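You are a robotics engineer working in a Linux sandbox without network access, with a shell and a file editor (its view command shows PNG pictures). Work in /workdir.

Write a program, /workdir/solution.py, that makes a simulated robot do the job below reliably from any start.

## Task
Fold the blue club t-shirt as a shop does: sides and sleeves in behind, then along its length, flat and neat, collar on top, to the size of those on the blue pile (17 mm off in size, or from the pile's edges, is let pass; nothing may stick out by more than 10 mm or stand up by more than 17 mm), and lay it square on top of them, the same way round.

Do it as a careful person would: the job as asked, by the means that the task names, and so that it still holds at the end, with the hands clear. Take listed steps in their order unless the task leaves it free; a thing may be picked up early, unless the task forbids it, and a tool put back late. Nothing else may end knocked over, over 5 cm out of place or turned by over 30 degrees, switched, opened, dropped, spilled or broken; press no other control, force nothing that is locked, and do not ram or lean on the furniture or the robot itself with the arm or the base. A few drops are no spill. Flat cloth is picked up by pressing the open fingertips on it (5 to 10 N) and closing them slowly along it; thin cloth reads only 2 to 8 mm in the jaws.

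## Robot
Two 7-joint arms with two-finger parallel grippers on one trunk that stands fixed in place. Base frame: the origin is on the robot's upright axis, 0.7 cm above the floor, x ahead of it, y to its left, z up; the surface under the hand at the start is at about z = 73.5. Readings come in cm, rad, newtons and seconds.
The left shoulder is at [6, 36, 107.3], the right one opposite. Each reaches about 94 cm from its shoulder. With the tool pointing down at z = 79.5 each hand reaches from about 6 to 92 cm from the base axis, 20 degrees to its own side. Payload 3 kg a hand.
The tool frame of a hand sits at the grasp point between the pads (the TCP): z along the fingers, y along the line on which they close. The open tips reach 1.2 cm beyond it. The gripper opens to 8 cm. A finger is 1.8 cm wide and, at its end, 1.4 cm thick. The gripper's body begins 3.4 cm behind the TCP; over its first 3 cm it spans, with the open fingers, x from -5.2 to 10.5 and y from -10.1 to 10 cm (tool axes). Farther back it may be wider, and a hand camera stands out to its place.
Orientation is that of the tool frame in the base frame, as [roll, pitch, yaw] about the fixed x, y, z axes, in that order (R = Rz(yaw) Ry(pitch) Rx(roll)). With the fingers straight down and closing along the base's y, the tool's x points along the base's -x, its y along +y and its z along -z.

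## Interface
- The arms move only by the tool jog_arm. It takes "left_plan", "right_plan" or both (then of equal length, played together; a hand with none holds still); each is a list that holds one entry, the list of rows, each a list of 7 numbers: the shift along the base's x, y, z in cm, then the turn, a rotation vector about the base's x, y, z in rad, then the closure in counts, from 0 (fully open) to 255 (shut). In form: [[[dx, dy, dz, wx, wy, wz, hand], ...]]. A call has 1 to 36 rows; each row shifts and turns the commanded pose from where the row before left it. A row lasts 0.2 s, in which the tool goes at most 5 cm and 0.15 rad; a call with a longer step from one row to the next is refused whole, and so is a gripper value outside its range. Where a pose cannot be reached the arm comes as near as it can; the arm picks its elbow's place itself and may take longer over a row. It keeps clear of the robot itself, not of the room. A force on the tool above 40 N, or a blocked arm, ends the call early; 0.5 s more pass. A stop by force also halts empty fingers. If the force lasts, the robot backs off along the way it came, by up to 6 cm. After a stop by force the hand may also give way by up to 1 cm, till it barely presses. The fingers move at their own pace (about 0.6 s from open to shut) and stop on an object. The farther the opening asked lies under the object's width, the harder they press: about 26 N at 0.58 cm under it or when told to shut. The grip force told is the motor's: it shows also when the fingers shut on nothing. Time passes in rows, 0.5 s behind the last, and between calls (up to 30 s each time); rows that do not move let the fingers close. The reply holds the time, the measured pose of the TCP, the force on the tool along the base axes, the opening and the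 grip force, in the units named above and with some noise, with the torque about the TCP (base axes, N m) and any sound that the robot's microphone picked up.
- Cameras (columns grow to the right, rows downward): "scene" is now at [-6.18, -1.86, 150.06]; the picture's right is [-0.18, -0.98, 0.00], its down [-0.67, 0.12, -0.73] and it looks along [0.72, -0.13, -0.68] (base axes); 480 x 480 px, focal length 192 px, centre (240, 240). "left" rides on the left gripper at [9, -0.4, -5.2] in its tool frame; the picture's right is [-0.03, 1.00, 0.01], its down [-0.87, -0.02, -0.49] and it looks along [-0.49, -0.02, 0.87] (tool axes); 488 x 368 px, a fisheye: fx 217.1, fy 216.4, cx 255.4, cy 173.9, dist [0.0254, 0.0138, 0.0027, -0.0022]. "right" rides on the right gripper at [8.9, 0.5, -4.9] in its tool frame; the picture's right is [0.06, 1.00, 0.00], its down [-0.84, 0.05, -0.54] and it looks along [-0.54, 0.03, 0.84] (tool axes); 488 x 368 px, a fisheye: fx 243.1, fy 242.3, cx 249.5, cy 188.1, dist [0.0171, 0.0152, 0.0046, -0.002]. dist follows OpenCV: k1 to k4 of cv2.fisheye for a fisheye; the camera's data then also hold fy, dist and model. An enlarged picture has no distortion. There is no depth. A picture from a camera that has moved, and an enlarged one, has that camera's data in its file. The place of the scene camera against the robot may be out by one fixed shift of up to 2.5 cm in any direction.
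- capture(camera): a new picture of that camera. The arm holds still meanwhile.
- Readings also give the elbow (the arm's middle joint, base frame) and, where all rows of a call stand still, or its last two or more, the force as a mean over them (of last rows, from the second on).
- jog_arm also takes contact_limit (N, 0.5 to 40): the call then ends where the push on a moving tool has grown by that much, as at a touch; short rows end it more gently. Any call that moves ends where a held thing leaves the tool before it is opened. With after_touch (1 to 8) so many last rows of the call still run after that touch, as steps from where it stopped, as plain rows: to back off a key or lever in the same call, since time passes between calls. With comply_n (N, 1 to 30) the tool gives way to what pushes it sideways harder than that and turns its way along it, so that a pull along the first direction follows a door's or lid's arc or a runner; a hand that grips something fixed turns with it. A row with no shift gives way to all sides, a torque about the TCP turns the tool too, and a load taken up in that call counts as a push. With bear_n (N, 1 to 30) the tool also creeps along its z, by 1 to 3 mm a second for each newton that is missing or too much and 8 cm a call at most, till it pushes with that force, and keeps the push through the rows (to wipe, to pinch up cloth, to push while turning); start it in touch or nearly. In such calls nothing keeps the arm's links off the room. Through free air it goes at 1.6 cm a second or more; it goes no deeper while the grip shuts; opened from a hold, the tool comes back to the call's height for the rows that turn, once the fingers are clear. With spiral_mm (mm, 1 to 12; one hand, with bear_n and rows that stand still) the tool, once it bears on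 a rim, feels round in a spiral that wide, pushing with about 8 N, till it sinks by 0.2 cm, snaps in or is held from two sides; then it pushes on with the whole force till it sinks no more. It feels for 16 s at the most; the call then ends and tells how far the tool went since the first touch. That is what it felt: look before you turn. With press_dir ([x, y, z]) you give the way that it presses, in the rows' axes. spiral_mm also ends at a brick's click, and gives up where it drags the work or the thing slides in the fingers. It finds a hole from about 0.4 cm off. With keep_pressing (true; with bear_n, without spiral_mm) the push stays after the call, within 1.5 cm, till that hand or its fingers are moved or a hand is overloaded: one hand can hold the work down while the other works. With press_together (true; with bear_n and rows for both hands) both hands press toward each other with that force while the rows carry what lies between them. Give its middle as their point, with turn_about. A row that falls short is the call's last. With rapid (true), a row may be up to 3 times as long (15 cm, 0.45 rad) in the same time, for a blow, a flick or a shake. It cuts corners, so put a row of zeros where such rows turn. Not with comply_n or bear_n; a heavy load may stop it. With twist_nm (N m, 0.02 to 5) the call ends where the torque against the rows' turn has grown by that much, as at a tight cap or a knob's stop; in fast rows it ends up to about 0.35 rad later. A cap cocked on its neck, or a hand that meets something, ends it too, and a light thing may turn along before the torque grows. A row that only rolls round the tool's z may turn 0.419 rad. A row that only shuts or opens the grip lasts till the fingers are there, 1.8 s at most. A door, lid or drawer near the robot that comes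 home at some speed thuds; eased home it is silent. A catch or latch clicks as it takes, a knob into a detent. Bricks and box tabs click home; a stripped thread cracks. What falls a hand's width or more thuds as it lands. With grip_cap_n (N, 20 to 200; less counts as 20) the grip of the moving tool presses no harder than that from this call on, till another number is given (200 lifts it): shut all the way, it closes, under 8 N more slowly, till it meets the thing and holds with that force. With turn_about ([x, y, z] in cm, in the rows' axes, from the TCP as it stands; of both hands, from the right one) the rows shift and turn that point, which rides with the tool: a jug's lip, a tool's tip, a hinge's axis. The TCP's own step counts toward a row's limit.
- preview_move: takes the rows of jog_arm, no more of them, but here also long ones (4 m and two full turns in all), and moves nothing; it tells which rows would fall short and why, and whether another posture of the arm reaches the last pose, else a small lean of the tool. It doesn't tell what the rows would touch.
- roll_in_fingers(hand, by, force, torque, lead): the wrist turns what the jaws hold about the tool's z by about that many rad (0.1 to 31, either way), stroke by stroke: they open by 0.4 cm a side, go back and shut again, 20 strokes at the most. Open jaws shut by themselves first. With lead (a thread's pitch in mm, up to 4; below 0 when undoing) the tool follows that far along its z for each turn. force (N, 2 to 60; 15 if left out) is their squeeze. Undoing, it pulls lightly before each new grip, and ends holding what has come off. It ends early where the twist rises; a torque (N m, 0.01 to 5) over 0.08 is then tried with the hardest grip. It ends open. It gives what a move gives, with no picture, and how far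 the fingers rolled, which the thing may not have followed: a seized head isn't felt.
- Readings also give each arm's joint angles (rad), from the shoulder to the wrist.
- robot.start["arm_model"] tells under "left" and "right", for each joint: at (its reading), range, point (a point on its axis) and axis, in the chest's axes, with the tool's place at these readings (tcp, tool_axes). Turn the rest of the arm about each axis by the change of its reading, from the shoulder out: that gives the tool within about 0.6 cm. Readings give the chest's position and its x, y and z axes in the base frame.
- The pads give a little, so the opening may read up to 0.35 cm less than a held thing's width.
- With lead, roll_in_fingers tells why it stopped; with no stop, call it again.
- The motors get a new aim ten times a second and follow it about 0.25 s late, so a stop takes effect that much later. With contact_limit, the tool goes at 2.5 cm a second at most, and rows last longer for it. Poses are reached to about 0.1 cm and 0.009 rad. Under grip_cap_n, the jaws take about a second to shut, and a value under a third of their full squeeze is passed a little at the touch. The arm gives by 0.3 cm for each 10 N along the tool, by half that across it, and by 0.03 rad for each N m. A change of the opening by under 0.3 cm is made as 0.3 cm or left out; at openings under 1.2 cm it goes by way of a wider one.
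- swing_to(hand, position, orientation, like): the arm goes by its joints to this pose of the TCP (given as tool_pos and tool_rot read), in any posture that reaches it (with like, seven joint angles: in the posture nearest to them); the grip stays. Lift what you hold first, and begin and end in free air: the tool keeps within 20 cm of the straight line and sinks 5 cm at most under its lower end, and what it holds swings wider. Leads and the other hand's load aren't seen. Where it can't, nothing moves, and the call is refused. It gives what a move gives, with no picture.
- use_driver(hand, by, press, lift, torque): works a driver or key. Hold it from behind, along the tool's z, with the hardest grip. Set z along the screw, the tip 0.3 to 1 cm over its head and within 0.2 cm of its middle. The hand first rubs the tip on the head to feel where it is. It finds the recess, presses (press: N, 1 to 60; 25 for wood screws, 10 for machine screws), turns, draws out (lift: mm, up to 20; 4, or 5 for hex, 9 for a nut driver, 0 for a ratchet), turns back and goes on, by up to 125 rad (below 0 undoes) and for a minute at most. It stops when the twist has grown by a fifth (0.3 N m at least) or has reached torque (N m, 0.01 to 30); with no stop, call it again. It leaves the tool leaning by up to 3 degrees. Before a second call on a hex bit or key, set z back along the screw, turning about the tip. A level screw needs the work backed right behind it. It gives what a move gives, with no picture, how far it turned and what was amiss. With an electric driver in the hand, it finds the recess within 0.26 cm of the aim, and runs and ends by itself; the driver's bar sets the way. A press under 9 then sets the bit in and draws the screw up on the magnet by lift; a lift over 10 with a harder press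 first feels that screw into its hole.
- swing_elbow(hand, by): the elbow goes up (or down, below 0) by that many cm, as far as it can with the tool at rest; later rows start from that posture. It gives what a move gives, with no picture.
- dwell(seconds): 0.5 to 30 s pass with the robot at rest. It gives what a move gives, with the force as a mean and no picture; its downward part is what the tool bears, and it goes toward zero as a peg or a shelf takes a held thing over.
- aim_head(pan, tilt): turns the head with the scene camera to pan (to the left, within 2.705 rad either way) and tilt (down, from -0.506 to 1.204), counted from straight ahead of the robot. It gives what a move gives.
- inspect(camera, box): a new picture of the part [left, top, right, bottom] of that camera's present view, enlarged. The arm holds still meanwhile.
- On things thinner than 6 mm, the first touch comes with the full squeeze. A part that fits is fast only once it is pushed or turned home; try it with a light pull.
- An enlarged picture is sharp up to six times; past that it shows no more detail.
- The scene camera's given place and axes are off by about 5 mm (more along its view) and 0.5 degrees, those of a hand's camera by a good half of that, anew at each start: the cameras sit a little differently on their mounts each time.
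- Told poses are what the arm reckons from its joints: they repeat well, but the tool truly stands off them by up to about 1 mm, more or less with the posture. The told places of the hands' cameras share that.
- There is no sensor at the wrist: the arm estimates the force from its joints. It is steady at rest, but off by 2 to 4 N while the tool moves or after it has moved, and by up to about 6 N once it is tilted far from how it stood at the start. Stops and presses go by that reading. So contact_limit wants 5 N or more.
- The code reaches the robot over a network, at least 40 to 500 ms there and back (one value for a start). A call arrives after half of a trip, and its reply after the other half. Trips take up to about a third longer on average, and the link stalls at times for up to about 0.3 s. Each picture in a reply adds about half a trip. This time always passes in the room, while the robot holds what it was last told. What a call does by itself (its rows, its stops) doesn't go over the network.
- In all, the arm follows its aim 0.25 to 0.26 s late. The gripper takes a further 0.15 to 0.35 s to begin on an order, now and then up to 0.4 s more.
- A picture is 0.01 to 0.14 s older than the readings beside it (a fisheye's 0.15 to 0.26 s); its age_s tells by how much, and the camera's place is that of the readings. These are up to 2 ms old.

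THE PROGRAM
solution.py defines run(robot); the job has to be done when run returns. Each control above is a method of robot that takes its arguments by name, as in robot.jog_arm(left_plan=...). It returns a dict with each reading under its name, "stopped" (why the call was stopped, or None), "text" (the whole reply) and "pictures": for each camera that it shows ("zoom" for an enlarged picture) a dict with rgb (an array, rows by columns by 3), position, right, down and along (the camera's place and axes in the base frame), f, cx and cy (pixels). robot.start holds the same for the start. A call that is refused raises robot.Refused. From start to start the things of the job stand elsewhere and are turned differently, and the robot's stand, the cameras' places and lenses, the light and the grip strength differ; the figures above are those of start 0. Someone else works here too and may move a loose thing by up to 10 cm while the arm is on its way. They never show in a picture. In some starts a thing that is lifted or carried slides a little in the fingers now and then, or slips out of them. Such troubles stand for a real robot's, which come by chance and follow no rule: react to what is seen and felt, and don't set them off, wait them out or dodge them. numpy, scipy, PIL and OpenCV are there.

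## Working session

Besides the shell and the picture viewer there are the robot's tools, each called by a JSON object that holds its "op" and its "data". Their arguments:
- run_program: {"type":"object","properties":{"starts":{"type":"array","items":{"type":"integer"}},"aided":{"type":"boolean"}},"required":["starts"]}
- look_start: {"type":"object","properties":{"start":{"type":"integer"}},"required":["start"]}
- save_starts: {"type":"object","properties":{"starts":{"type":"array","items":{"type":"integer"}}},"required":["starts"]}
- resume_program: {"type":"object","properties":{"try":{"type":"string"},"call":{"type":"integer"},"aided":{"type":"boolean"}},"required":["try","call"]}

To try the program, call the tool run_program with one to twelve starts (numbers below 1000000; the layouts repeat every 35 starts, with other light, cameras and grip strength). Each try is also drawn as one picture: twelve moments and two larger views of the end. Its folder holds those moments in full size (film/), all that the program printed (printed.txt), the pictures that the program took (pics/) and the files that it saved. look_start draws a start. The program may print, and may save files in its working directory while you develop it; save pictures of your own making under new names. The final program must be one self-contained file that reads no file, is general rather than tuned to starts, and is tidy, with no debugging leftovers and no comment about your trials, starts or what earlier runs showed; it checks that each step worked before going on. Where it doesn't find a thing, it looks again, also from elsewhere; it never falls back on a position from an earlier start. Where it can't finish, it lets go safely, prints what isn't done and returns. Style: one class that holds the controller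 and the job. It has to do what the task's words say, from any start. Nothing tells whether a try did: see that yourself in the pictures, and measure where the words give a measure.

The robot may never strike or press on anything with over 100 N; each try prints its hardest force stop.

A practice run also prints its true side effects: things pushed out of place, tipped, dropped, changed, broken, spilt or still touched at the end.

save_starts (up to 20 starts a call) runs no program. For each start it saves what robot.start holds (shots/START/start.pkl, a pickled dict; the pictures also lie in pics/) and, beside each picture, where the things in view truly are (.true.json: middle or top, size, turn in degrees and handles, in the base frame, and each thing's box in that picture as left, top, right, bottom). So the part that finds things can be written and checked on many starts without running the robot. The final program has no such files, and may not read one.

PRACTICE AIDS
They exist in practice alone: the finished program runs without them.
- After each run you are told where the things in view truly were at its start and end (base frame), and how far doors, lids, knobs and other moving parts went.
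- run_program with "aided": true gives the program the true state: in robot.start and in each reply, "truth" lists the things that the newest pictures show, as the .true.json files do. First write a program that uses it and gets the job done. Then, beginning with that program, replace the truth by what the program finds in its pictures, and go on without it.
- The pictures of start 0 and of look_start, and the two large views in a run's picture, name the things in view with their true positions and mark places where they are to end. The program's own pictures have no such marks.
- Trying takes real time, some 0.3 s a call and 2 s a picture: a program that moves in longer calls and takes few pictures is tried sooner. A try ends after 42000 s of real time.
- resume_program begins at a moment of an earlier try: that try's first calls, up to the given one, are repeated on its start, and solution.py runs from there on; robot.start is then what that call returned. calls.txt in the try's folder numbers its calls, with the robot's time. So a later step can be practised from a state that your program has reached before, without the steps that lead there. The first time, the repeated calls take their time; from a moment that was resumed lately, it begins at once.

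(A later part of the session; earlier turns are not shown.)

```bash
cd /workdir && sed -n 830,1210p dev/main.py
```

```text
            raise RuntimeError("the trailing shirt was not seen")
        trail = -SIDE[hand] * left_of(self.ahead)
        tips = [tip for tip in self.tips(mask, 3, 0.44)
                if (tip.point - held) @ trail > 18 and self.in_reach(other, tip.point)]
        if not tips:
            raise RuntimeError("no trailing corner was seen")
        reach = max(np.linalg.norm(tip.point - held) for tip in tips)
        tip = max((tip for tip in tips if np.linalg.norm(tip.point - held) > reach - 5.5),
                  key=lambda tip: tip.point @ self.ahead)
        self.pinch({other: self.grip(other, tip.point - self.inset(1.1) * tip.out, tip.out + trail)}, 3.5)

    def lay_hanging_side_out(self):
        """Lets the shirt hang from both hands and lays its lower side toward the robot."""
        span = self.span() - 0.5
        self.move(self.lifted(5), *(self.pair(ahead, height, span, np.pi / 2) for ahead, height
                                    in ((14, 42), (-2, 41), (8, 34), (35, 14), (33, 4))))
        self.release(HANDS)
        self.shirt_at = self.spot(22, 0)

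    def hem_corner(self, shirt, side, inset):
        """A place to pinch at a corner of the hem, on the table even if the hem overhangs."""
        corner = self.extreme(shirt, side, -1, self.inset(inset))
        return corner + max(0, self.near + 0.8 - corner @ self.ahead) * shirt.axis

    def flip(self, view, shirt):
        """Takes each corner of the hem with the other side's hand, which turns the shirt over."""
        first, second = HANDS if self.origin[1] < 0 else HANDS[::-1]
        side = SIDE[first]
        outward = side * left_of(shirt.axis)
        self.rest([second])
        self.pinch({first: self.grip(first, self.hem_corner(shirt, -side, 1.6), shirt.axis)}, 3.3, view)
        self.move(self.lifted(5, [first]),
                  {first: self.pose(first, self.place(shirt, 0, 6), 17, shirt.axis)},
                  {first: self.pose(first, self.place(shirt, 22 * side, 14), 9, shirt.axis + outward,
                                    -0.3 * (shirt.axis + outward))}, step=4)
        self.pinch({second: self.grip(second, self.hem_corner(shirt, side, 1.6), -shirt.axis - outward)}, 3.3)
        self.lay_by_hem(shirt.width - 4)

    def lay_by_hem(self, span):
        """Lets the shirt hang from the corners of its hem and lays it down with the collar away."""
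        end = min(3, EASY_REACH - 37 - self.origin @ self.ahead)
        self.move(self.lifted(5), self.pair(20, 36, span, np.pi),
                  self.pair(end + 45, 45, span, np.pi))
        self.move(*(self.pair(end + ahead, height, span, np.pi) for ahead, height
                    in ((44, 42.5), (38, 39), (23, 24), (8, 8), (0, 2.2))), step=4)
        self.release(HANDS)
        self.shirt_at = self.spot(end + 22, 0)

    def lay_by_shoulders(self, view, shirt):
        """Hangs the shirt from its shoulders and draws it flat onto the table, hem first."""
        half = 0.43 * shirt.width
        tops = dict(zip(HANDS, self.ends(shirt, [half, -half])[1]))
        points = {hand: self.place(shirt, SIDE[hand] * half, tops[hand] - self.inset(1.3)) for hand in HANDS}
        if self.misses > 2 or not all(self.in_reach(hand, points[hand]) for hand in HANDS):
            grips = {hand: self.grip(hand, self.hem_corner(shirt, SIDE[hand], 1.6), -shirt.axis) for hand in HANDS}
            self.move(self.on_own_sides(grips))
            self.pinch(grips, 3.3, view)
            self.lay_by_hem(self.span())
            return
        self.pinch({hand: self.grip(hand, points[hand], heading(bearing(shirt.axis) + 0.35 * SIDE[hand]))
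                    for hand in HANDS}, 3.2, view)
        span, drop = self.span(), 1.24 * shirt.width
        left = 8 if self.in_reach("right", self.spot(drop, 8 - half)) else 0
        self.move(self.lifted(6), self.pair(18, drop - 1, span, 0.35),
                  self.pair(8, drop + 6, span, 0.35, left))
        self.move(*(self.pair(ahead, height, span, 0.35, left) for ahead, height
                    in ((-4, drop + 2), (4, drop - 5), (drop - 5.5, 7), (drop, 2.6))), step=4)
        self.release(HANDS)
        self.shirt_at = self.spot(22, 0)

    def slide(self, view, shirt, offset):
        """Draws the shirt sideways to this offset under one hand's fingertips, and straightens it.

        This rolls the trailing sleeve out from under itself. Either hand has its camera on the
        right, away from the things on the mat.
        """
        hand = "left" if offset > self.offset(shirt) else "right"
        straight = bearing(0.7 * self.ahead + 0.3 * unit(self.spot(22, 0)))
        turn = np.clip(straight - bearing(shirt.axis), -0.1, 0.1)
        axis = heading(bearing(shirt.axis) + turn)
        goal = SimpleNamespace(axis=axis, foot=self.spot(30.5, offset) - 30 * axis)
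        u, v = SIDE[hand] * shirt.width / 2, 0.53 * shirt.length
        square = bearing(shirt.axis) + np.pi / 2
        yaw = min(square, self.easy_yaw(hand, self.place(shirt, u, v)) + WRIST_RANGE)
        u -= SIDE[hand] * (1.3 + 4.7 * np.sin(square - yaw))
        while not self.reaches(hand, np.r_[self.place(shirt, u, v), 1.2, yaw, 0, 0]) and v > 8:
            v -= 0.5
        self.drag(hand, view, np.r_[self.place(shirt, u, v), 1.8, yaw, 0, 0],
                  self.place(goal, u, v) - self.place(shirt, u, v), turn)
        self.shirt_at = self.place(goal, 0, 22)

    def tug(self, view, shirt):
        """Draws the hem toward the robot, which takes out a ridge across the body."""
        slack = 1.355 * shirt.width - shirt.length
        self.drag("right", view, self.grip("right", self.place(shirt, 0, 6), shirt.axis), -slack * shirt.axis, 0)

    def drag(self, hand, view, start, shift, turn):
        """Draws cloth over the table under one hand's open fingertips."""
        self.move({OTHER[hand]: self.rest_pose(OTHER[hand]), **self.raised({hand: start}, 9)})
        self.press({hand: start}, 8, view, 7)
        self.move({hand: self.now(hand) + [*shift, 0, turn, 0, 0]}, step=1.2, bear_n=7)
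        self.move(self.lifted(6, [hand]))

    # ----------------------------------------------------------------- folding

    @staticmethod
    def arc(starts, goals, rise):
        """Waypoints on half an ellipse; with a rise of 1 it is half a circle."""
        arc = []
        for angle in np.linspace(0, np.pi, 9):
            arc.append({})
            for hand in starts:
                change = goals[hand] - starts[hand]
                arc[-1][hand] = starts[hand] + change * (1 - np.cos(angle)) / 2
                arc[-1][hand][2] += rise * np.linalg.norm(change[:2]) / 2 * np.sin(angle)
        return arc

    def turn_over(self, arc, opening):
        """Carries pinched cloth over and lets go; after a slip it is laid back."""
        try:
            self.move(*arc, step=4)
        except RuntimeError:
            here = self.lifted(0)
            done = np.argmin([sum(np.linalg.norm((poses[hand] - here[hand])[:3]) for hand in HANDS)
                              for poses in arc])
            self.move(*arc[done::-1], step=4)
            self.release(HANDS, opening, rise=4)
            raise
        self.release(HANDS, opening, 1.5 * unit((arc[-1]["left"] - arc[0]["left"])[:2]), rise=4.5)

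    def on_own_sides(self, poses):
        """These poses raised and moved sideways, so that the arms can pass each other."""
        leftward, clear = left_of(self.ahead), {}
        for hand, pose in poses.items():
            aside = max(0, 18 - SIDE[hand] * (pose[:2] - self.origin) @ leftward)
            ahead = max(0, 40 - (pose[:2] - SHOULDER[hand][:2]) @ self.ahead)
            clear[hand] = np.r_[pose[:2] + SIDE[hand] * aside * leftward + ahead * self.ahead, 14, pose[3], 0, 0]
        return clear

    def parting(self, poses):
        """Waypoints on which the hands leave for their own sides: the second one low and first."""
        first, second = poses
        clear = self.on_own_sides(poses)
        return self.raised({first: poses[first], second: clear[second]}, 6, -3), clear

    def fold(self, ways, opening, view):
        """Makes a fold in the first of the ways, each its grips and arc, that the arms can go."""
        for grips, arc in ways:
            above = self.raised(arc[-1], 4.5)
            if self.feasible(self.on_own_sides(grips), self.raised(grips, 9, 4), grips, *arc,
                             above, *self.parting(above)):
                break
        self.move(self.on_own_sides(grips))
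        try:
            self.pinch(grips, opening, view)
            self.turn_over(arc, opening)
        finally:
            self.move(*self.parting(self.lifted(0, grips)))

    def fold_side(self, far, view, shirt, lines):
        """Folds in the side of the hand `far`: it takes the sleeve, the other hand the hem.

        `lines` tells how far from the middle the fold lies at the sleeve and at the hem. The
        hand at the hem ducks as much as it must to pass under the other arm.
        """
        near, side = OTHER[far], SIDE[far]
        outward = side * left_of(shirt.axis)
        sleeve = self.extreme(shirt, side, 0.5) - self.inset(1.2) * unit(outward + 0.45 * shirt.axis)
        ways = []
        for splay, duck, tilts in ((0, 0, (0.3, 0.3)), (0, 0.35, (0, 0.3)), (1, 0.35, (0, 0.15))):
            away = unit(shirt.axis + splay * outward)
            grips = {far: self.grip(far, sleeve, shirt.axis),
                     near: self.pose(near, self.hem_corner(shirt, side, 1.3), 1.8, -away, duck * away)}
            goals = {}
            for (hand, grip), line, tilt in zip(grips.items(), lines + FOLD_LOSS, tilts):
                flap = (grip[:2] - shirt.foot) @ outward - line
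                goals[hand] = grip + [*(-2 * flap * outward), 0.8, 0, *(tilt * outward)]
                if not self.reaches(hand, goals[hand]):
                    goals[hand] = self.grip(hand, goals[hand][:2], -heading(grip[3])) + [0, 0, 1, 0, 0, 0]
            ways.append((grips, self.arc(grips, goals, 0.85)))
        self.fold(ways, 2.8, view)

    def side_lines(self, shirt):
        """How far each side lies from the middle, at the sleeves and at the hem."""
        top, hem = (self.borders(shirt.mask, shirt.foot, shirt.axis, stations * shirt.length)
                    for stations in (np.linspace(0.62, 0.85, 9), np.linspace(0.05, 0.25, 9)))
        return {hand: np.array([np.median(top[hand]), np.median(hem[hand])]) for hand in HANDS}

    def fold_sides(self, view, shirt):
        """Folds both sides in to the pile's width, a little narrower toward the hem."""
        half = shirt.width / 2
        wanted, error = (self.pile.width - NARROWER) / 2, np.zeros(2)
        for hand in ("right", "left"):
            width = shirt.width
            for _ in range(4):
                lines = self.side_lines(shirt)
                target = lines[hand][1] - half + wanted
                if hand == "left":
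                    error = lines["right"] + target - 2 * wanted
                if np.abs(error).max() > 2.5:
                    raise RuntimeError("a side fold came out crooked")
                try:
                    self.fold_side(hand, view, shirt, target - 0.7 * error)
                except RuntimeError as setback:
                    print(f"The side fold had a setback: {setback}.")
                view, shirt = self.look_at_shirt()
                if shirt.width < width - 2:
                    break
            else:
                raise RuntimeError("the sides could not be folded")

    def fold_length(self):
        """Folds the hem over to the collar, first drawing the strip near if need be.

        The hands lean apart, so that the forearms have room.
        """
        view, strip = self.look_at_shirt()
        if abs(strip.width - self.pile.width + NARROWER.mean()) > 1.8 or strip.length < 1.8 * self.pile.length:
            raise RuntimeError("the folded sides do not match the pile")
        landing = 2 * (strip.length - self.pile.length) - 1.3
        pull = max(0, self.place(strip, 0, landing) @ self.ahead - EASY_REACH)
        halves = self.borders(strip.mask, strip.foot, strip.axis, [2, 3, 4])
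        ways = []
        for inward, forward in ((0.15, 0.13), (0, 0), (0.3, 0)):
            grips, starts, goals = {}, {}, {}
            for hand in HANDS:
                outward = SIDE[hand] * left_of(strip.axis)
                u = SIDE[hand] * max(np.median(halves[hand]) - 1.8, 6)
                hem = max(self.ends(strip, [u])[0][0], self.near + 1.5 - self.place(strip, u, 0) @ self.ahead)
                grips[hand] = self.pose(hand, self.place(strip, u, hem + self.inset(0.7)), 2.2, outward,
                                        forward * strip.axis - inward * outward)
                starts[hand] = grips[hand] + [*(-pull * strip.axis), 0.5, 0, 0, 0]
                goals[hand] = self.pose(hand, self.place(strip, u, landing - pull - hem), 3.7, outward,
                                        -0.3 * outward - 0.25 * strip.axis)
            ways.append((grips, self.arc(starts, goals, 0.73)))
        self.fold(ways, 3.6, view)
        self.shirt_at = self.place(strip, 0, strip.length - pull - 9)

    # ---------------------------------------------------------------- stacking

    def carry_to_pile(self):
        """Lifts the folded shirt by its fold and lays it on the pile, collar first, front up."""
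        self.look_at_pile()
        view, parcel = self.look_at_shirt(1.2)
        pile = self.pile
        if abs(parcel.width - pile.width) > 2.4 or abs(parcel.length - pile.length) > 4:
            raise RuntimeError("the folded shirt does not match the pile")
        quarter = min((np.pi / 2, -np.pi / 2), key=lambda turn: max(
            abs(bearing(parcel.axis) + turn - self.easy_yaw("right", parcel.foot)),
            abs(bearing(pile.axis) - turn - self.easy_yaw("right", pile.foot))))
        yaw = bearing(parcel.axis) + quarter
        self.pinch({"right": np.r_[self.place(parcel, 0, 3.2), 2.8, yaw, 0.22 * parcel.axis]},
                   8, view, force=10, bear_n=12)

        def over_pile(v, height, lean=0.0):
            return {"right": np.r_[self.place(pile, 0, v), pile.height + height,
                                   bearing(pile.axis) - quarter, lean * pile.axis]}

        drop, lean = pile.length - 4, 0.35 - 0.15 * max(0, pile.axis @ left_of(self.ahead))
        self.move(*({"right": np.r_[self.place(parcel, 0, v), height, yaw, 0, 0]}
                    for v, height in ((5.5, 11), (13, 20), (13, pile.height + drop + 5))),
                  over_pile(drop + 7, drop + 5), step=4)
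        self.follow_pile()
        self.move(over_pile(drop + 6.4, drop + 1.3), over_pile(drop + 0.4, drop - 1.2), over_pile(10.9, 9.8),
                  over_pile(7, 5.3, lean / 2), over_pile(4.9, 2.5, lean), step=3)
        self.release(["right"], 4.8, -2 * pile.axis, rise=6)

    def follow_pile(self):
        """Goes by the pile's emblem, seen past the hanging shirt, if the pile has been moved."""
        pile = self.pile
        found = self.emblem_near(self.picture("right"), pile.height, pile.emblem)
        if found is not None and 1.5 < np.linalg.norm(found[0] - pile.emblem) < 15:
            turn = heading(bearing(found[1]) - bearing(pile.emblem_axis))
            turn = np.array([turn, left_of(turn)])
            pile.centre, pile.foot = found[0] + (np.array([pile.centre, pile.foot]) - pile.emblem) @ turn
            pile.axis = pile.axis @ turn
            pile.emblem, pile.emblem_axis = found

    def over_stack(self, xy, height):
        """The right hand this far over the pile's top, with its fingers across the pile."""
        pose = self.pose("right", self.pile.centre, 0, -self.pile.axis)
        return {"right": np.r_[xy, self.pile.height + height, pose[3], 0, 0]}

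    def pat(self, spots, opening):
        """Presses the folds down lightly with the fingertips."""
        self.set_opening(["right"], opening)
        self.travel(self.over_stack(self.pile.centre, 14))
        self.move(*(self.over_stack(spot, height) for spot in spots for height in (7, 3.5, 2.7, 2.7, 7)))

    def tweak(self, stack, shift, turn):
        """Draws the shirt over the pile by a small pinch, as far off its middle as the turn needs."""
        way, distance, radius = unit(shift), np.linalg.norm(shift), 0.36 * stack.width
        arm = np.clip(FRICTION_RADIUS ** 2 * turn / (distance + 1e-3), -radius, radius)
        offset = np.sqrt(radius ** 2 - arm ** 2) * way - arm * left_of(way)
        pull = shift + turn * left_of(offset)
        start = stack.centre + offset
        end = start + pull + SLACK * unit(pull)
        self.set_opening(["right"], 2.5)
        self.travel(self.over_stack(start, 14))
        for height in (2, 1.5):
            self.move(self.over_stack(start, height + 1), self.over_stack(start, height))
            self.set_opening(["right"], 0)
            self.stand(["right"])
            if self.holds("right"):
                with suppress(RuntimeError):
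                    self.move(self.over_stack(start, 3.8), self.over_stack(end, 3.8),
                              self.over_stack(end, 3), step=0.7)
                break
            self.set_opening(["right"], 4)
        self.release(["right"], 5, rise=6)

    def look_at_stack(self):
        """Measures the shirt on the pile by its height: its outline, its skew and its highest point."""
        pile = self.pile
        shot, heights = self.relief(pile.centre)
        emblem = self.emblem_near(shot, self.height_at(heights, pile.centre), pile.centre)
        stack = self.measure(ndimage.binary_fill_holes(heights > pile.height + 0.1), pile.centre, pile.axis)
        if emblem is None or min(stack.length, stack.width) < 12:
            raise RuntimeError("the shirt does not lie folded and front up on the pile")
        stack.skew = wrap(bearing(stack.axis + emblem[1]) - bearing(pile.axis + pile.emblem_axis))
        stack.peak = PLAN[self.patches(heights > heights.max() - 0.05, 0)[0]].mean(axis=0)
        stack.bulge = heights.max() - np.median(heights[stack.mask])
        return stack

    def square_up(self):
        """Pats and tweaks the shirt till it lies flat and square on the pile, and checks that it does."""
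        pile = self.pile
        spots = [(0, 17), (0, 12), (0, 7), (0, 2), (3, 2), (3, 8), (3, 15), (-3, 15), (-3, 8), (-3, 2)]
        self.pat([self.place(pile, u, v) for u, v in spots], 8)
        stack = self.look_at_stack()
        for attempt in range(10):
            if attempt < 6 and (np.linalg.norm(pile.centre - stack.centre) > 0.5 or abs(stack.skew) > 0.045):
                self.tweak(stack, pile.centre - stack.centre, -stack.skew)
            elif stack.bulge > 1.1:
                self.pat([stack.peak], 1.5)
            else:
                break
            stack = self.look_at_stack()
        excess = np.array([stack.length - pile.length, stack.width - pile.width])
        offsets = np.array([pile.axis, left_of(pile.axis)]) @ (stack.centre - pile.centre)
        edges = np.abs(offsets) + np.abs(excess) / 2 + abs(stack.skew) * np.array([stack.width, stack.length]) / 2
        if max(*np.abs(excess), *edges, stack.bulge) > TOLERANCE:
            raise RuntimeError("the shirt does not lie flat and square on the pile")

    def persist(self, step):
        """Gives a step three tries."""
        for _ in range(2):
            try:
                return step()
            except RuntimeError as setback:
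                print(f"Trying again: {setback}.")
                self.let_go()
        return step()

    def fold_and_carry(self):
        self.fold_sides(*self.spread())
        self.persist(self.fold_length)
        self.persist(self.carry_to_pile)

    def run(self):
        try:
            self.survey()
            self.persist(self.fold_and_carry)
            self.square_up()
            print("The shirt lies folded on the pile.")
        except RuntimeError as failure:
            print(f"Not done: {failure}.")
        if self.origin is not None:
            with suppress(RuntimeError):
                self.let_go()


def run(robot):
    ShirtFolder(robot).run()
```

```bash
cd /workdir && cat dev/hook.py dev/build.sh dev/brief.py dev/res.py dev/rl.py; cat /tmp/pre.py; ls; ls tries 2>/dev/null | tail -30
```

```text
# ---- development hook ----
import time, pickle, traceback
_log=open('log.txt','w',buffering=1)
_arm=open('arm.txt','w',buffering=1)
def print(*a): _log.write(' '.join(map(str,a))+'\n')
np.set_printoptions(precision=1,suppress=True,linewidth=200)
class Stop(BaseException): pass
def _brief(r):
    if isinstance(r,SimpleNamespace) and hasattr(r,'length'):
        return 'c%s a%.1f L%.1f W%.1f'%(r.centre,np.degrees(bearing(r.axis)),r.length,r.width)+(' h%.2f e%s ea%.1f'%(r.height,r.emblem,np.degrees(bearing(r.emblem_axis))) if hasattr(r,'height') else '')
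    if isinstance(r,tuple): return ' '.join(_brief(x) for x in r)
    if isinstance(r,(bool,np.bool_,str,float,int)): return str(r)
    return ''
class Dev(ShirtFolder):
    EXTRA=False; LIMIT=1e9; STOP_AT=None; REAL=1e9
    def __init__(s,robot):
        super().__init__(robot); s.n=0; s.t0=time.time(); s.k=0; s.depth=0; s.marks=None
    def call(s,name,**k):
        if s.state.get('t',0)>s.LIMIT or time.time()-s.t0>s.REAL: raise Stop('limit')
        s.n+=1; t=s.state.get('t',0)
        if name=='swing_to': print('      swing',s.n,k['hand'],np.array(s.state[k['hand']+'_joint angles']))
        r=super().call(name,**k)
        for l in r['text'].split('\n'):
            if not l.startswith(('t:','left_','right_','chest','head','taken','left joints','right joints','stops so far','hardest press','every row')) and 'of its own' not in l and 'as was asked' not in l: print('      >',s.n,name,l.replace('out of reach, approached as far as the arm can','').replace('; another posture of the arm reaches the last pose','')[:130])
        if name in('jog_arm','swing_to'):
            c=99 if s.mat is None else np.array(s.state['right_elbow'][:2])@left_of(s.ahead)-s.mat+100
            _arm.write('%d %s t%.1f wall %.0f '%(s.n,name[:5],s.state['t'],c)+' | '.join('%s e%s q%s'%(s.now(h),np.array(s.state[h+'_elbow']).round(),np.array(s.state[h+'_joint angles'])) for h in HANDS)+'\n')
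            if c<11: print('      ! elbow to wall %.0f'%c,s.n)
        return r
    def truth(s):
        for t in s.state.get('truth',[]):
            if t['name'].startswith('blue club'): return t
    def picture(s,cam):
        s.shot=super().picture(cam); s.shot['name']=cam; return s.shot
    def keep(s,tag,height=0.4,centre=None):
        s.k+=1; sh={k:v for k,v in s.shot.items()}
        s.kept=dict(tag=tag,shot=sh,table=s.table,height=height,centre=centre,truth=s.state.get('truth'),pinch=[],n=s.n,
                    ctx={k:getattr(s,k) for k in ('ahead','near','mat','origin','shirt_at')},pile=s.slim(s.pile),hands={h:s.now(h) for h in HANDS})
        s.kept['shot']['blueness']=sh['blueness'].astype(np.float16); s.flush()
    def slim(s,p): return None if p is None else {k:v for k,v in vars(p).items() if k!='mask'}
    def flush(s): pickle.dump(s.kept,open('v%02d_%s.pkl'%(s.k,s.kept['tag']),'wb'))
    def look_at_shirt(s,height=0.4):
        v,p=super().look_at_shirt(height); s.keep('shirt',height,s.shirt_at); t=s.truth()
        print('    look',s.n,_brief(p),'area %.0f'%(p.mask.sum()/25),'flat/sl',int(s.body_is_flat(p)),'%.3f %.3f off %.1f'%(s.sleeve_reach(p,1),s.sleeve_reach(p,-1),s.offset(p)),'open',t and t['lies_open'],'top %.1f'%(t['top_z']-s.table) if t else '')
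        return v,p
    def look_at_pile(s):
        super().look_at_pile(); s.keep('pile',s.pile.height-.7,s.pile.centre); print('    pile',s.n,_brief(s.pile))
    def follow_pile(s):
        e=s.pile.emblem; s.EXTRA and s.zoom(s.now('right')[:2],18); super().follow_pile(); s.keep('over',s.pile.height,s.pile.centre); f=s.emblem_near(s.shot,s.pile.height,e); t=s.truth()
        print('    over: emblem moved',f and f[0]-e,'hang',t and (s.tool('right')[0][2]-np.array([t['neck']]+t['own_corners'][:2])[:,2]))
    def look_at_stack(s):
        r=super().look_at_stack(); p=s.pile
        print('    stack',s.n,'off',uv(p,r.centre)-[0,p.length/2],'skew %.1f (side %.1f) L%.1f W%.1f bulge %.1f at'%(np.degrees(r.skew),np.degrees(bearing(r.axis)-bearing(p.axis)),r.length,r.width,r.bulge),uv(p,r.peak))
        return r
    def recognise(s,p):
        f=super().recognise(p); print('    fit %.2f axis %.0f crease %d hem %d sleeves %d'%(f.match,np.degrees(bearing(f.axis)),f.crease,len(f.hem),len(f.sleeves))); return f
    def press(s,grips,*a,**k):
        s.kept['pinch']+=[g for g in grips.values()]; s.flush(); super().press(grips,*a,**k)
    def release(s,hands,*a,**k):
        if s.pile and len(hands)==1 and np.linalg.norm(s.now('right')[:2]-s.pile.centre)<11 and s.closure['right']==255: print('    rel',uv(s.pile,s.now('right')),'w',s.state['right_gripper_width'])
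        s.lastw={h:s.state[h+'_gripper_width'] for h in HANDS}; super().release(hands,*a,**k)
    def plan_view(s,shot,height=0.4):
        s.lastview=super().plan_view(shot,height)
        if height==0.7: s.keep('trail',0.7,s.spot(16,0))
        return s.lastview
    def pinch(s,grips,opening,view=None,**k):
        t=s.state['t']
        try: super().pinch(grips,opening,view,**k)
        except RuntimeError: print('    MISS',getattr(s,'lastw','')); raise
        finally:
            m=''
            if view is not None:
                a=s.lastview.seen&(np.linalg.norm(PLAN-next(iter(grips.values()))[:2],axis=2)<6); m='diff %.2f'%np.mean(s.lastview.cloth[a]!=view.cloth[a])
            print('    pinch',s.n,m,*['%s %s lean%.2f F%.0f w%.2f'%(h[0],s.now(h)[:3],np.linalg.norm(s.now(h)[4:]),s.state[h+'_force'][2],s.state[h+'_gripper_width']) for h in grips],'dt %.1f'%(s.state['t']-t))
    def survey(s):
        super().survey(); s.keep('pile',s.pile.height-.7,s.pile.centre)
        print('    table %.2f yaw %.1f near %.1f mat %.1f origin %s pile %s'%(s.table,np.degrees(bearing(s.ahead)),s.near,s.mat,s.origin,_brief(s.pile)))
    def zoom(s,xy,h=2,R=17):
        c=s.call('capture',camera='scene')['pictures']['scene']; d=np.r_[xy,s.table+h]-c['position']; z=d@c['along']
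        u,v=c['cx']+c['f']*(d@c['right'])/z,c['cy']+c['f']*(d@c['down'])/z; r=c['f']*R/z
        s.call('inspect',camera='scene',box=[int(u-r),int(v-r),int(u+r),int(v+r)])
    def top(s,tag):
        s.call('capture',camera='right'); t=s.truth(); print('    top',tag,s.n,t and '%.1f'%(t['top_z']-s.table),t and (np.array(t['own_corners'])[:,2]-s.table))
    def hm(s,tag):
        shots=[]
        for dx,dy in((0,-3),(0,9),(8,3)):
            c=s.picture_from_above(s.pile.centre+[dx,0],22,dy); shots.append({k:v for k,v in c.items() if k not in('blueness','brightness','gripper')})
        s.nh=getattr(s,'nh',0)+1; pickle.dump(shots,open('hm_%02d_%s.pkl'%(s.nh,tag),'wb')); t=s.truth()
        if t: print('    hm',tag,s.n,'top %.1f'%(t['top_z']-s.table),'neck',uv(s.pile,t['neck']),'hem',uv(s.pile,t['own_corners'][:2])[:,1],'foldc',np.sort(uv(s.pile,t['corners'])[:,1])[:2])
    def relief(s,centre):
        shots=[]; inner=s.picture
        def pic(c): shots.append(inner(c)); return shots[-1]
        s.picture=pic
        try: r=super().relief(centre)
        finally: del s.picture
        s.nh=getattr(s,'nh',0)+1; H=r[1]; t=s.truth(); m=H[H>0]
        pickle.dump([{k:v for k,v in c.items() if k not in('blueness','brightness')} for c in shots],open('hm_%02d_%s.pkl'%(s.nh,getattr(s,'tag','')),'wb'))
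        pl=[x['top_z']-s.table for x in s.state.get('truth',[]) if 't-shirt' in x['name'] and x is not t]
        print('    relief',s.nh,getattr(s,'tag',''),'n%d mid %.1f med %.1f max %.1f'%(s.n,s.height_at(H,centre),np.median(m),m.max()),end_truth(s,t) if s.pile and t else np.array(pl))
        return r
    def final_zoom(s):
        s.zoom(s.pile.centre,5)
        for t in s.state.get('truth',[]):
            if 't-shirt' in t['name']: print('    truth',{k:v for k,v in t.items() if k not in('box','name')})
def end_truth(s,t): return 'top %.1f neck %s hem %s foldc %s'%(t['top_z']-s.table,uv(s.pile,t['neck']),uv(s.pile,t['own_corners'][:2])[:,1],np.sort(uv(s.pile,t['corners'])[:,1])[:2])
def _stage(name):
    inner=getattr(Dev,name)
    def f(s,*a,**k):
        print('%s n%d t%.0f real%.0f'%(name,s.n,s.state.get('t',0),time.time()-s.t0),*[x for x in a if isinstance(x,(str,float)) or type(x)==int and x>0])
        if name==s.STOP_AT: raise Stop(name)
        if name=='square_up' and s.EXTRA: s.tag='laid'; s.relief(s.pile.centre); s.tag=''
        try: r=inner(s,*a,**k)
        finally:
            if name=='square_up': s.keep('stack',s.pile.height+1.7,s.pile.centre)
        if _brief(r): print('    ->',_brief(r))
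        return r
    setattr(Dev,name,f)
for _n in 'survey pick draw_out lay_hanging_side_out lay_by_hem slide tug flip lay_by_shoulders fold_side fold_length carry_to_pile tweak square_up let_go'.split():
    if hasattr(Dev,_n): _stage(_n)
def go(d,f):
    try: f()
    except Stop as e: print('STOP',e)
    except Exception: print(traceback.format_exc())
    print('end n%d t%.0f real%.0f'%(d.n,d.state.get('t',0),time.time()-d.t0)); d.LIMIT=d.REAL=1e9
    if d.pile is not None: d.final_zoom()
def run(robot):
    d=Dev(robot); go(d,d.run)
def uv(p,x): x=np.asarray(x)[...,:2]-p.foot; return np.stack([x@left_of(p.axis),x@p.axis],-1)
cd /workdir; cat dev/main.py dev/hook.py > solution.py; echo "$1" >> solution.py; python3 -c "import ast;ast.parse(open('solution.py').read())"
# compact one-paragraph logs of the last (or given) batch
import sys,glob,re
n=sys.argv[1] if len(sys.argv)>1 else sorted(glob.glob('runs/*'))[-1][5:8]
ab=dict(survey='',pick='P',draw_out='D',lay_hanging_side_out='Ly',lay_by_hem='HEM',lay_by_shoulders='SH',slide='s',tug='TUG',tweak='tw',flip='FLIP',fold_side='FS',fold_length='FL',carry_to_pile='C',touch_stack='',pat_flat='pat',square_up='SQ',let_go='go')
for r in sorted(glob.glob('runs/%s_*'%n),key=lambda r:int(r.split('start')[1])):
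    o=[]
    for l in open(r+'/log.txt'):
        w=l.split()
        if not w: continue
        if w[0] in ab: o.append(ab[w[0]]+('' if w[0]=='pat_flat' else ('' if w[-1].startswith('real') else 'L') if w[0]=='slide' else ''))
        elif w[0]=='look':
            L=float(re.search(r' L(\S+)',l)[1]); W=float(re.search(r' W(\S+)',l)[1]); m=re.search(r'flat/sl (\d) 0(\S{3})\S* 0(\S{3})',l)
            if L>33 and W>27 and m: o.append('(%s %s%s %.0f)'%(*m.groups(),L))
        elif w[0]=='pinch' and o and o[-1]=='C': o.append(w[-3])
        elif w[0]=='stack': o.append('{'+re.sub(r' \(side.*?\)| at.*|kew|ulge','',' '.join(w[3:]))+'}')
        elif w[0]=='table': o.append(re.search(r' h\S+',l)[0])
        elif w[0]=='>' and 'changed by as much' not in l: o.append('>%s:%s'%(w[1],' '.join(w[3:])[:130]))
        elif w[0]=='!': o.append('!wall'+w[4])
        elif w[0] in('Spreading','Trying','Not','The','STOP') or 'Error' in w[0]: o.append('<'+l.strip().split(': ')[-1]+'>')
        elif w[0] in('end','NARROWER'): o.append(' '.join(w[1:]))
    print(r.split('start')[1]+':',' '.join(x for x in o if x))
# usage: res.py ctx.pkl < body   -> builds solution.py that restores ctx and runs body(d)
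import sys,pickle,numpy as np,textwrap
d=pickle.load(open(sys.argv[1],'rb'))
L=lambda v: 'np.array(%r)'%v.tolist() if isinstance(v,np.ndarray) else repr(float(v))
s=open('dev/main.py').read()+open('dev/hook.py').read()
s+='def body(d):\n'+textwrap.indent(sys.stdin.read(),'    ')
s+='\ndef run(robot):\n    d=Dev(robot); d.table=%r\n'%float(d['table'])
for k,v in d['ctx'].items(): s+='    d.%s=%s\n'%(k,L(v))
s+='    d.pile=SimpleNamespace(%s)\n'%','.join('%s=%s'%(k,L(v)) for k,v in d['pile'].items())
s+='''    d.state.setdefault('arm_model',{h:{'range':[[-3.648,2.077]]*7} for h in HANDS})
    for h in HANDS: d.closure[h]=255 if d.state[h+'_gripper_force']>5 else max(0,round(255*(1-d.state[h+'_gripper_width']/8)))
    go(d,lambda:body(d))
'''
open('solution.py','w').write(s)
# rl.py SIZE ctx.pkl hm files... (ctx '-' = last v*.pkl of that run) -> in-program reliefs in pile frame
import sys,os; sys.path.insert(0,'/workdir/dev')
from ld import *
from view import sample
def prep(f,s):
    g=s['gripper']; f.call=lambda *a,**k:{'pictures':{'x':s}}; r=f.picture('x'); r['gripper']=g; return r
def rel(f,fn):
    it=iter([prep(f,s) for s in pickle.load(open(fn,'rb'))]); f.picture_from_above=lambda *a:next(it); return f.relief(f.pile.centre)
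def draw(f,shot,H,tag):
    p=f.pile; V,U=np.meshgrid(np.arange(25,-3,-.1),np.arange(12.5,-12.5,-.1),indexing='ij'); P=p.foot+U[...,None]*left_of(p.axis)+V[...,None]*p.axis
    h=f.sample(H,P); mid=f.height_at(H,p.centre); col=sample(shot,np.dstack([P,U*0+f.table+mid-.7])).astype(float)
    c=np.uint8(255*(col/np.percentile(col,90)).clip(0,1)**.7); im=cv2.applyColorMap(np.uint8(np.clip((h-(4 if mid>5 else 2))/4,0,1)*255),cv2.COLORMAP_JET); im[h==0]=60
    for x in(c,im): cv2.rectangle(x,(int(125-5*p.width),int(250-10*p.length)),(int(125+5*p.width),250),(255,255,255) if x is im else (0,255,255),1)
    out=np.vstack([c,im]); cv2.putText(out,tag,(3,16),0,.55,(0,0,255),2); return out
if __name__=='__main__':
    ims=[]
    for fn in sys.argv[3:]:
        f,d=ld(sys.argv[2] if sys.argv[2]!='-' else sorted(glob.glob(os.path.dirname(fn)+'/v*.pkl'))[-1])
        ims.append(draw(f,*rel(f,fn),fn.split('start')[1].replace('/hm_',' ')[:-4]))
    n=int(sys.argv[1]); ims+=[ims[0]*0]*(-len(ims)%n); o=np.vstack([np.hstack(ims[i:i+n]) for i in range(0,len(ims),n)]); k=min(1,1600/o.shape[1])
    cv2.imwrite('/tmp/m.png',cv2.resize(o,None,fx=k,fy=k,interpolation=cv2.INTER_AREA))
p=d.pile
def see(tag):
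    d.tag=tag; shot,H=d.relief(p.centre); s=d.measure(ndimage.binary_fill_holes(H>p.height+0.3),p.centre,p.axis); t=d.truth()
    pl=max((x for x in d.state['truth'] if x['name'].startswith('folded')),key=lambda x:x['top_z'])
    print('       outline off',uv(p,s.centre)-[0,p.length/2],'ang %.1f L%.1f W%.1f'%(np.degrees(bearing(s.axis)-bearing(p.axis)),s.length,s.width),'c',uv(p,t['centre']),'pile c',uv(p,pl['centre']),'%.1f'%(pl['centre'][2]-d.table)); return s,H
def pats(spots,h=2.8):
    d.set_opening(['right'],8); d.travel(d.over_stack(p.centre,14))
    d.move(*(d.over_stack(d.place(p,u,v),x) for u,v in spots for x in (7,h+.8,h,h,7)))
def nudge(u,v,du,dv,turn,F,tag,yaw=0):
    a=d.place(p,u,v); b=d.place(p,u+du,v+dv); d.set_opening(['right'],8)
    d.move(*(d.over_stack(a,x,yaw-turn) for x in (11,4.5,2.6))); d.stand(['right'],rows=8,bear_n=F); z=d.now('right')[2]-p.height
    d.move({'right':d.now('right')+[*(b-a),0,turn,0,0]},step=0.4); print('NUDGE',tag,'z %.1f'%z,np.array(d.state['right_force']))
    d.move(d.lifted(6,['right'])); see(tag)
def tweak(u,v,du,dv,tag,op=2.5,h=2.0,yaw=0):
    a=d.place(p,u,v); b=d.place(p,u+du,v+dv); d.set_opening(['right'],op)
    d.move(*(d.over_stack(a,x,yaw) for x in (11,4.5,h+.6,h))); d.set_opening(['right'],0); d.stand(['right']); print('TWEAK',tag,d.state['right_gripper_width'],np.array(d.state['right_force']))
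    with suppress(RuntimeError): d.move(d.over_stack(a,h+1.8,yaw),d.over_stack(b,h+1.8,yaw),d.over_stack(b,h+1,yaw),step=0.7)
    d.release(['right'],5,rise=6); see(tag)
arm.txt
dev
log.txt
pics
runs
shots
solution.py
start0
```

```bash
cd /workdir && python3 dev/brief.py 046; nproc; ls runs/046_start60; grep -h truth runs/046_start60/log.txt | cut -c1-900
```

```text
36: >9:the right forearm leant on something, up to 38 N !wall10 >10:the right forearm leant on something, up to 38 N  h3.80 P D Ly HEM (1 .71.65 44) sL (1 .71.78 43) s (1 .81.77 43) sL (1 .76.79 42) s (1 .81.77 43) FS FS >99:right hand would fall short: row 19, 20 (row 19: the arm would meet the other arm; short by 10.9 cm and 0.14 rad) FL C w0.72 SQ {[0.7 0.8] s -5.6 L23.0 W17.8 b 1.9} tw {[0.7 0.6] s -0.8 L22.6 W17.7 b 1.7} tw {[0.6 0.5] s -2.8 L22.7 W17.6 b 1.7} tw {[0.6 0.4] s -2.4 L22.4 W17.7 b 1.7} tw {[0.6 0.4] s -2.3 L22.4 W17.6 b 1.7} tw <STOP limit> n215 t480 real3738
37:  h3.00 P D Ly HEM (0 .81.75 35) SH (1 .67.66 43) sL (1 .67.81 42) s (1 .81.81 42) TUG (1 .80.79 43) FS FS FL C w1.14 SQ {[ 0.9 -0.3] s 0.2 L22.4 W17.8 b 1.1} tw {[0. 0.1] s 1.3 L21.3 W18.0 b 1.5} {[0.1 1.1] s 0.3 L19.3 W17.9 b 1.1} tw {[ 0.6 -0.1] s -0.0 L20.9 W16.9 b 1.3} tw <STOP limit> n195 t410 real3655
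39:  h3.10 P D Ly HEM (1 .80.75 41) sL (1 .70.82 41) s (1 .83.82 40) TUG (1 .80.80 41) TUG (1 .80.80 41) FS FS FL C w1.10 SQ {[-0.9 -1.7] s -1.0 L21.1 W18.6 b 1.4} tw {[-0.8 -1.4] s -2.9 L21.3 W18.2 b 1.1} tw <STOP limit> n175 t392 real3685
40:  h3.90 P D Ly HEM (0 .81.77 34) SH (1 .61.62 44) sL (1 .63.80 41) s (1 .78.80 41) TUG (1 .75.76 44) sL (1 .73.80 42) s (1 .82.80 41) SH (1 .64.65 44) sL (1 .66.80 41) s (1 .81.79 41) TUG (1 .77.76 44) sL (1 .78.79 42) s (1 .81.79 41) SH (1 .64.64 44) sL (1 .66.80 42) s (1 .81.78 41) TUG (1 .78.76 43) sL (1 .79.80 42) s (1 .81.77 41) sL (1 .80.81 41) s (1 .81.79 41) FS FS FL <STOP limit> n272 t557 real3613
43:  h3.50 P D Ly HEM (0 .71.68 40) SH (1 .67.65 43) sL (1 .67.79 42) s (1 .83.79 41) TUG (1 .77.75 44) sL (1 .70.79 42) s (1 .83.80 40) SH (1 .63.68 43) sL (1 .64.80 42) s (1 .79.80 41) TUG (1 .75.76 44) sL (1 .69.79 42) s (1 .83.81 40) SH (1 .68.60 44) sL (1 .68.80 42) s (1 .82.78 41) TUG (1 .76.75 44) sL (1 .71.79 42) s (1 .83.79 40) SH (1 .64.62 43) sL (0 .69.79 40) s (1 .83.77 40) TUG (0 .75.73 44) SH <STOP limit> n263 t538 real3606
45:  h3.10 P D Ly P D Ly P D Ly P D Ly P D Ly HEM (1 .68.67 43) sL (0 .65.78 40) s (1 .82.73 41) sL (0 .78.78 36) Ly P D <STOP limit> n173 t392 real3616
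55:  h3.00 P D Ly HEM (0 .75.65 42) SH (1 .73.62 43) s (1 .80.65 42) sL (1 .79.79 42) s (1 .81.72 42) sL (1 .81.81 41) s (1 .84.83 40) TUG (1 .78.78 43) FS FS FL C >165:stopped in row 1 (right hand): the force on the tool passed its limit at 44 N (the readings are from after the stop); the commande SQ {[-0.9 -1. ] s -2.2 L22.3 W18.5 b 0.8} tw {[-0.3 -0.4] s -2.9 L21.6 W17.2 b 2.8} tw {[-0.4 -0.5] s 1.0 L21.9 W17.2 b 2.3} tw <STOP limit> n217 t456 real3609
57:  h2.20 P D Ly HEM (1 .70.69 44) sL (1 .70.80 42) s (1 .80.77 43) sL (1 .81.80 42) s (1 .81.77 43) FS FS FL <the pinch caught no cloth.> go FL C w0.84 SQ {[ 0.1 -0.2] s -3.0 L22.0 W18.6 b 0.7} tw <cannot convert float NaN to integer> n173 t357 real2482
60:  h2.90 P D Ly HEM (0 .76.73 37) SH (1 .62.61 43) sL (1 .66.76 41) s (1 .73.73 41) sL (1 .71.76 42) s (1 .80.74 41) sL (1 .76.76 42) s (1 .80.73 41) TUG (1 .76.71 44) FS FS FL C w0.86 SQ {[0.9 0.3] s -1.4 L22.4 W17.7 b 5.8} tw {[0.2 0.4] s -2.8 L21.6 W17.2 b 1.0} tw <STOP limit> n209 t515 real3652
61:  h3.30 P D Ly HEM (1 .79.68 43) sL (1 .71.81 42) s (1 .82.80 42) TUG (1 .79.78 44) FS FS FL C w0.87 SQ {[0.1 0. ] s -1.2 L24.0 W18.1 b 1.2} {[-0.9 1.5] s 9.1 L22.7 W16.7 b 0.9} tw {[0.5 0.3] s -5.9 L22.3 W17.5 b 1.3} tw <cannot convert float NaN to integer> n174 t342 real2517
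65:  h2.70 P D Ly HEM (0 .80.78 35) SH (1 .71.66 43) sL (1 .74.81 42) s (1 .80.80 42) TUG (1 .78.79 43) FS FS FL C w1.12 SQ {[-0.3 0.1] s -2.2 L21.8 W18.0 b 0.8} <The shirt lies folded on the pile.> go n161 t391 real3023
68:  h3.50 P D Ly HEM (0 .79.66 42) SH (1 .64.64 44) s (1 .73.67 43) sL (1 .69.79 43) s (1 .81.79 43) TUG (1 .78.77 44) sL (1 .80.79 43) s (1 .81.79 43) FS FS FL C w0.94 SQ {[ 0. -0.8] s -4.7 L21.9 W18.0 b 0.6} tw {[ 0. -0.6] s 2.3 L22.4 W17.2 b 0.7} tw <STOP limit> n208 t413 real3635
2
arm.txt
calls.txt
film
film.png
hm_01_.pkl
hm_02_laid.pkl
hm_03_.pkl
hm_04_.pkl
log.txt
pics
printed.txt
solution.py
v01_pile.pkl
v02_shirt.pkl
v03_trail.pkl
v04_shirt.pkl
v05_shirt.pkl
v06_shirt.pkl
v07_shirt.pkl
v08_shirt.pkl
v09_shirt.pkl
v10_shirt.pkl
v11_shirt.pkl
v12_shirt.pkl
v13_shirt.pkl
v14_shirt.pkl
v15_shirt.pkl
v16_shirt.pkl
v17_pile.pkl
v18_shirt.pkl
v19_over.pkl
v20_stack.pkl
    truth {'centre': [71.4, -33.2, 77.7], 'corners': [[84.7, -35.7, 78.1], [72.8, -21.9, 78.3], [58.8, -32.4, 77.6], [75.7, -46.1, 77.6]], 'top_z': 79.9, 'own_corners': [[81.2, -37.0, 78.6], [73.5, -42.4, 77.5], [72.7, -33.0, 78.0], [78.1, -33.5, 78.0]], 'lies_open': 0.25, 'neck': [77.5, -41.8, 77.6]}
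    truth {'centre': [71.6, -34.4, 75.9], 'corners': [[84.4, -34.8, 75.2], [68.9, -21.5, 76.2], [58.7, -31.0, 75.3], [70.7, -47.4, 75.5]], 'top_z': 77.5}
    truth {'centre': [70.8, -34.6, 74.3], 'corners': [[83.5, -35.4, 75.1], [68.7, -21.5, 74.5], [58.1, -30.4, 74.6], [69.3, -47.3, 75.1]], 'top_z': 75.5}
```

```bash
cd /workdir && for r in runs/046_*; do echo == $r; grep -E "relief|table " $r/log.txt | head -4 | cut -c1-200; done
```

```text
== runs/046_start36
    relief 1  n17 mid 3.8 med 3.7 max 10.9 [4.  1.9]
    table 75.21 yaw -10.5 near 34.1 mat 45.5 origin [38.5  3.6] pile c[ 47.8 -39.9] a-23.7 L21.9 W18.2 h3.80 e[ 46.7 -38.6] ea-23.7
    relief 2 laid n148 mid 8.2 med 7.4 max 9.5 top 9.1 neck [ 1.8 20.1] hem [16.8 18.1] foldc [1.6 2.5]
    relief 3  n158 mid 7.4 med 6.9 max 8.8 top 7.8 neck [ 1.4 20.6] hem [17.2 18.3] foldc [0.5 0.9]
== runs/046_start37
    relief 1  n16 mid 3.0 med 2.9 max 10.9 [4. 2.]
    table 73.21 yaw 11.8 near 46.7 mat 16.5 origin [49.9 -3.1] pile c[ 83.7 -38.2] a-16.1 L21.9 W18.3 h3.00 e[ 82.5 -37. ] ea-16.1
    relief 2 laid n151 mid 6.9 med 6.3 max 8.2 top 8.8 neck [-0.3 20.2] hem [21.2 17.9] foldc [0.4 2.2]
    relief 3  n160 mid 5.7 med 5.3 max 6.4 top 6.4 neck [ 0.3 20.8] hem [21.1 18.3] foldc [-0.3  0.8]
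== runs/046_start39
    relief 1  n16 mid 3.1 med 3.0 max 10.9 [4.  1.9]
    table 75.06 yaw 4.8 near 26.9 mat 35.0 origin [38.5 10.2] pile c[ 59.6 -28.6] a47.2 L21.8 W18.2 h3.10 e[ 58.  -29.1] ea47.2
    relief 2 laid n147 mid 6.6 med 6.4 max 9.2 top 9.6 neck [-0.8 18.3] hem [16.1 19. ] foldc [-0.8  0.4]
    relief 3  n156 mid 5.8 med 5.5 max 6.9 top 7.2 neck [-0.9 18.3] hem [16.8 19.3] foldc [-1.5 -1.1]
== runs/046_start40
    relief 1  n16 mid 3.9 med 3.9 max 5.1 [4. 2.]
    table 74.40 yaw -4.2 near 46.9 mat 46.0 origin [49.1  7. ] pile c[ 68.9 -34.6] a-22.2 L21.8 W18.1 h3.90 e[ 67.8 -33.4] ea-22.7
== runs/046_start43
    relief 1  n16 mid 3.5 med 3.5 max 4.3 [4.  1.9]
    table 74.67 yaw -2.3 near 44.1 mat 37.0 origin [45.9  6.6] pile c[ 66.1 -35.5] a27.1 L21.8 W18.2 h3.50 e[ 64.5 -35.5] ea27.1
== runs/046_start45
    relief 1  n16 mid 3.1 med 3.1 max 10.9 [3.9 1.9]
    table 74.29 yaw 12.0 near 36.5 mat 16.5 origin [40.2 -6.3] pile c[ 68.9 -42.2] a2.6 L22.1 W18.4 h3.10 e[ 67.4 -41.4] ea2.6
== runs/046_start55
    relief 1  n16 mid 3.0 med 3.0 max 10.9 [4. 2.]
    table 74.21 yaw -3.0 near 29.5 mat 41.5 origin [38.5  3.5] pile c[ 54.4 -39.4] a35.0 L22.1 W18.3 h3.00 e[ 52.8 -39.5] ea35.0
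    relief 2 laid n180 mid 6.9 med 6.3 max 8.1 top 8.8 neck [-1.5 19.5] hem [20.3 19.5] foldc [0.  1.9]
    relief 3  n190 mid 5.6 med 5.2 max 6.0 top 6.7 neck [-1.8 19.5] hem [20.4 19.6] foldc [-0.8  0.8]
== runs/046_start57
    relief 1  n16 mid 2.2 med 2.2 max 3.3 [3.7 1.7]
    table 75.37 yaw 11.2 near 30.9 mat 47.0 origin [38.5  9.4] pile c[ 56.1 -25.8] a14.8 L22.3 W18.5 h2.20 e[ 54.5 -25.4] ea14.8
    relief 2 laid n163 mid 6.6 med 6.4 max 7.9 top 8.6 neck [ 0.5 20.3] hem [22.  19.3] foldc [1.2 2.9]
    relief 3  n173 mid 5.5 med 5.1 max 5.8 top 6.0 neck [ 0.6 20.8] hem [21.8 19.7] foldc [-0.   1.9]
== runs/046_start60
    relief 1  n16 mid 2.9 med 2.8 max 10.9 [4. 2.]
    table 73.48 yaw -2.3 near 45.3 mat 44.5 origin [47.2  8.7] pile c[ 71.9 -34.3] a-46.9 L21.7 W18.0 h2.90 e[ 71.5 -32.6] ea-47.8
    relief 2 laid n184 mid 7.1 med 6.4 max 10.9 top 8.9 neck [-0.9 19.6] hem [19.2 17.5] foldc [1.6 2. ]
    relief 3  n194 mid 5.6 med 5.1 max 10.9 top 6.4 neck [-0.8 20.6] hem [19.4 18. ] foldc [0.5 1.1]
== runs/046_start61
    relief 1  n17 mid 3.3 med 3.3 max 10.9 [4. 2.]
    table 74.07 yaw -13.2 near 33.5 mat 37.0 origin [38.5 -2.7] pile c[ 46.2 -43.9] a-7.2 L22.3 W18.5 h3.30 e[ 44.8 -42.9] ea-7.2
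    relief 2 laid n142 mid 8.3 med 7.0 max 10.1 top 9.3 neck [-0.5 21.3] hem [15.8 18.7] foldc [2.1 2.2]
    relief 3  n152 mid 7.0 med 6.2 max 7.4 top 7.0 neck [-0.2 21.6] hem [16.1 19.1] foldc [0.2 0.8]
== runs/046_start65
    relief 1  n16 mid 2.7 med 2.7 max 10.9 [4. 2.]
    table 73.82 yaw -4.0 near 46.1 mat 38.5 origin [47.8  1.3] pile c[ 71.2 -39.6] a5.3 L21.8 W18.3 h2.70 e[ 69.6 -38.9] ea5.0
    relief 2 laid n149 mid 5.7 med 6.2 max 9.3 top 9.8 neck [-1.  20.8] hem [20.6 20.2] foldc [1.1 2.7]
    relief 3  n158 mid 5.2 med 5.2 max 6.0 top 6.7 neck [-1.2 21.1] hem [20.6 20.4] foldc [0.1 1.7]
== runs/046_start68
    relief 1  n17 mid 3.5 med 3.4 max 4.1 [4.  1.9]
    table 73.97 yaw 9.0 near 30.1 mat 30.0 origin [38.5 -3.1] pile c[ 53.2 -40.9] a20.2 L22.1 W18.3 h3.50 e[ 51.5 -40.7] ea20.2
    relief 2 laid n178 mid 7.7 med 7.2 max 8.1 top 8.0 neck [-0.8 19.7] hem [20.6 17.2] foldc [-1.2  2. ]
    relief 3  n188 mid 6.9 med 6.5 max 7.1 top 6.7 neck [-0.7 19.8] hem [20.8 17.4] foldc [-1.6  1.4]
```

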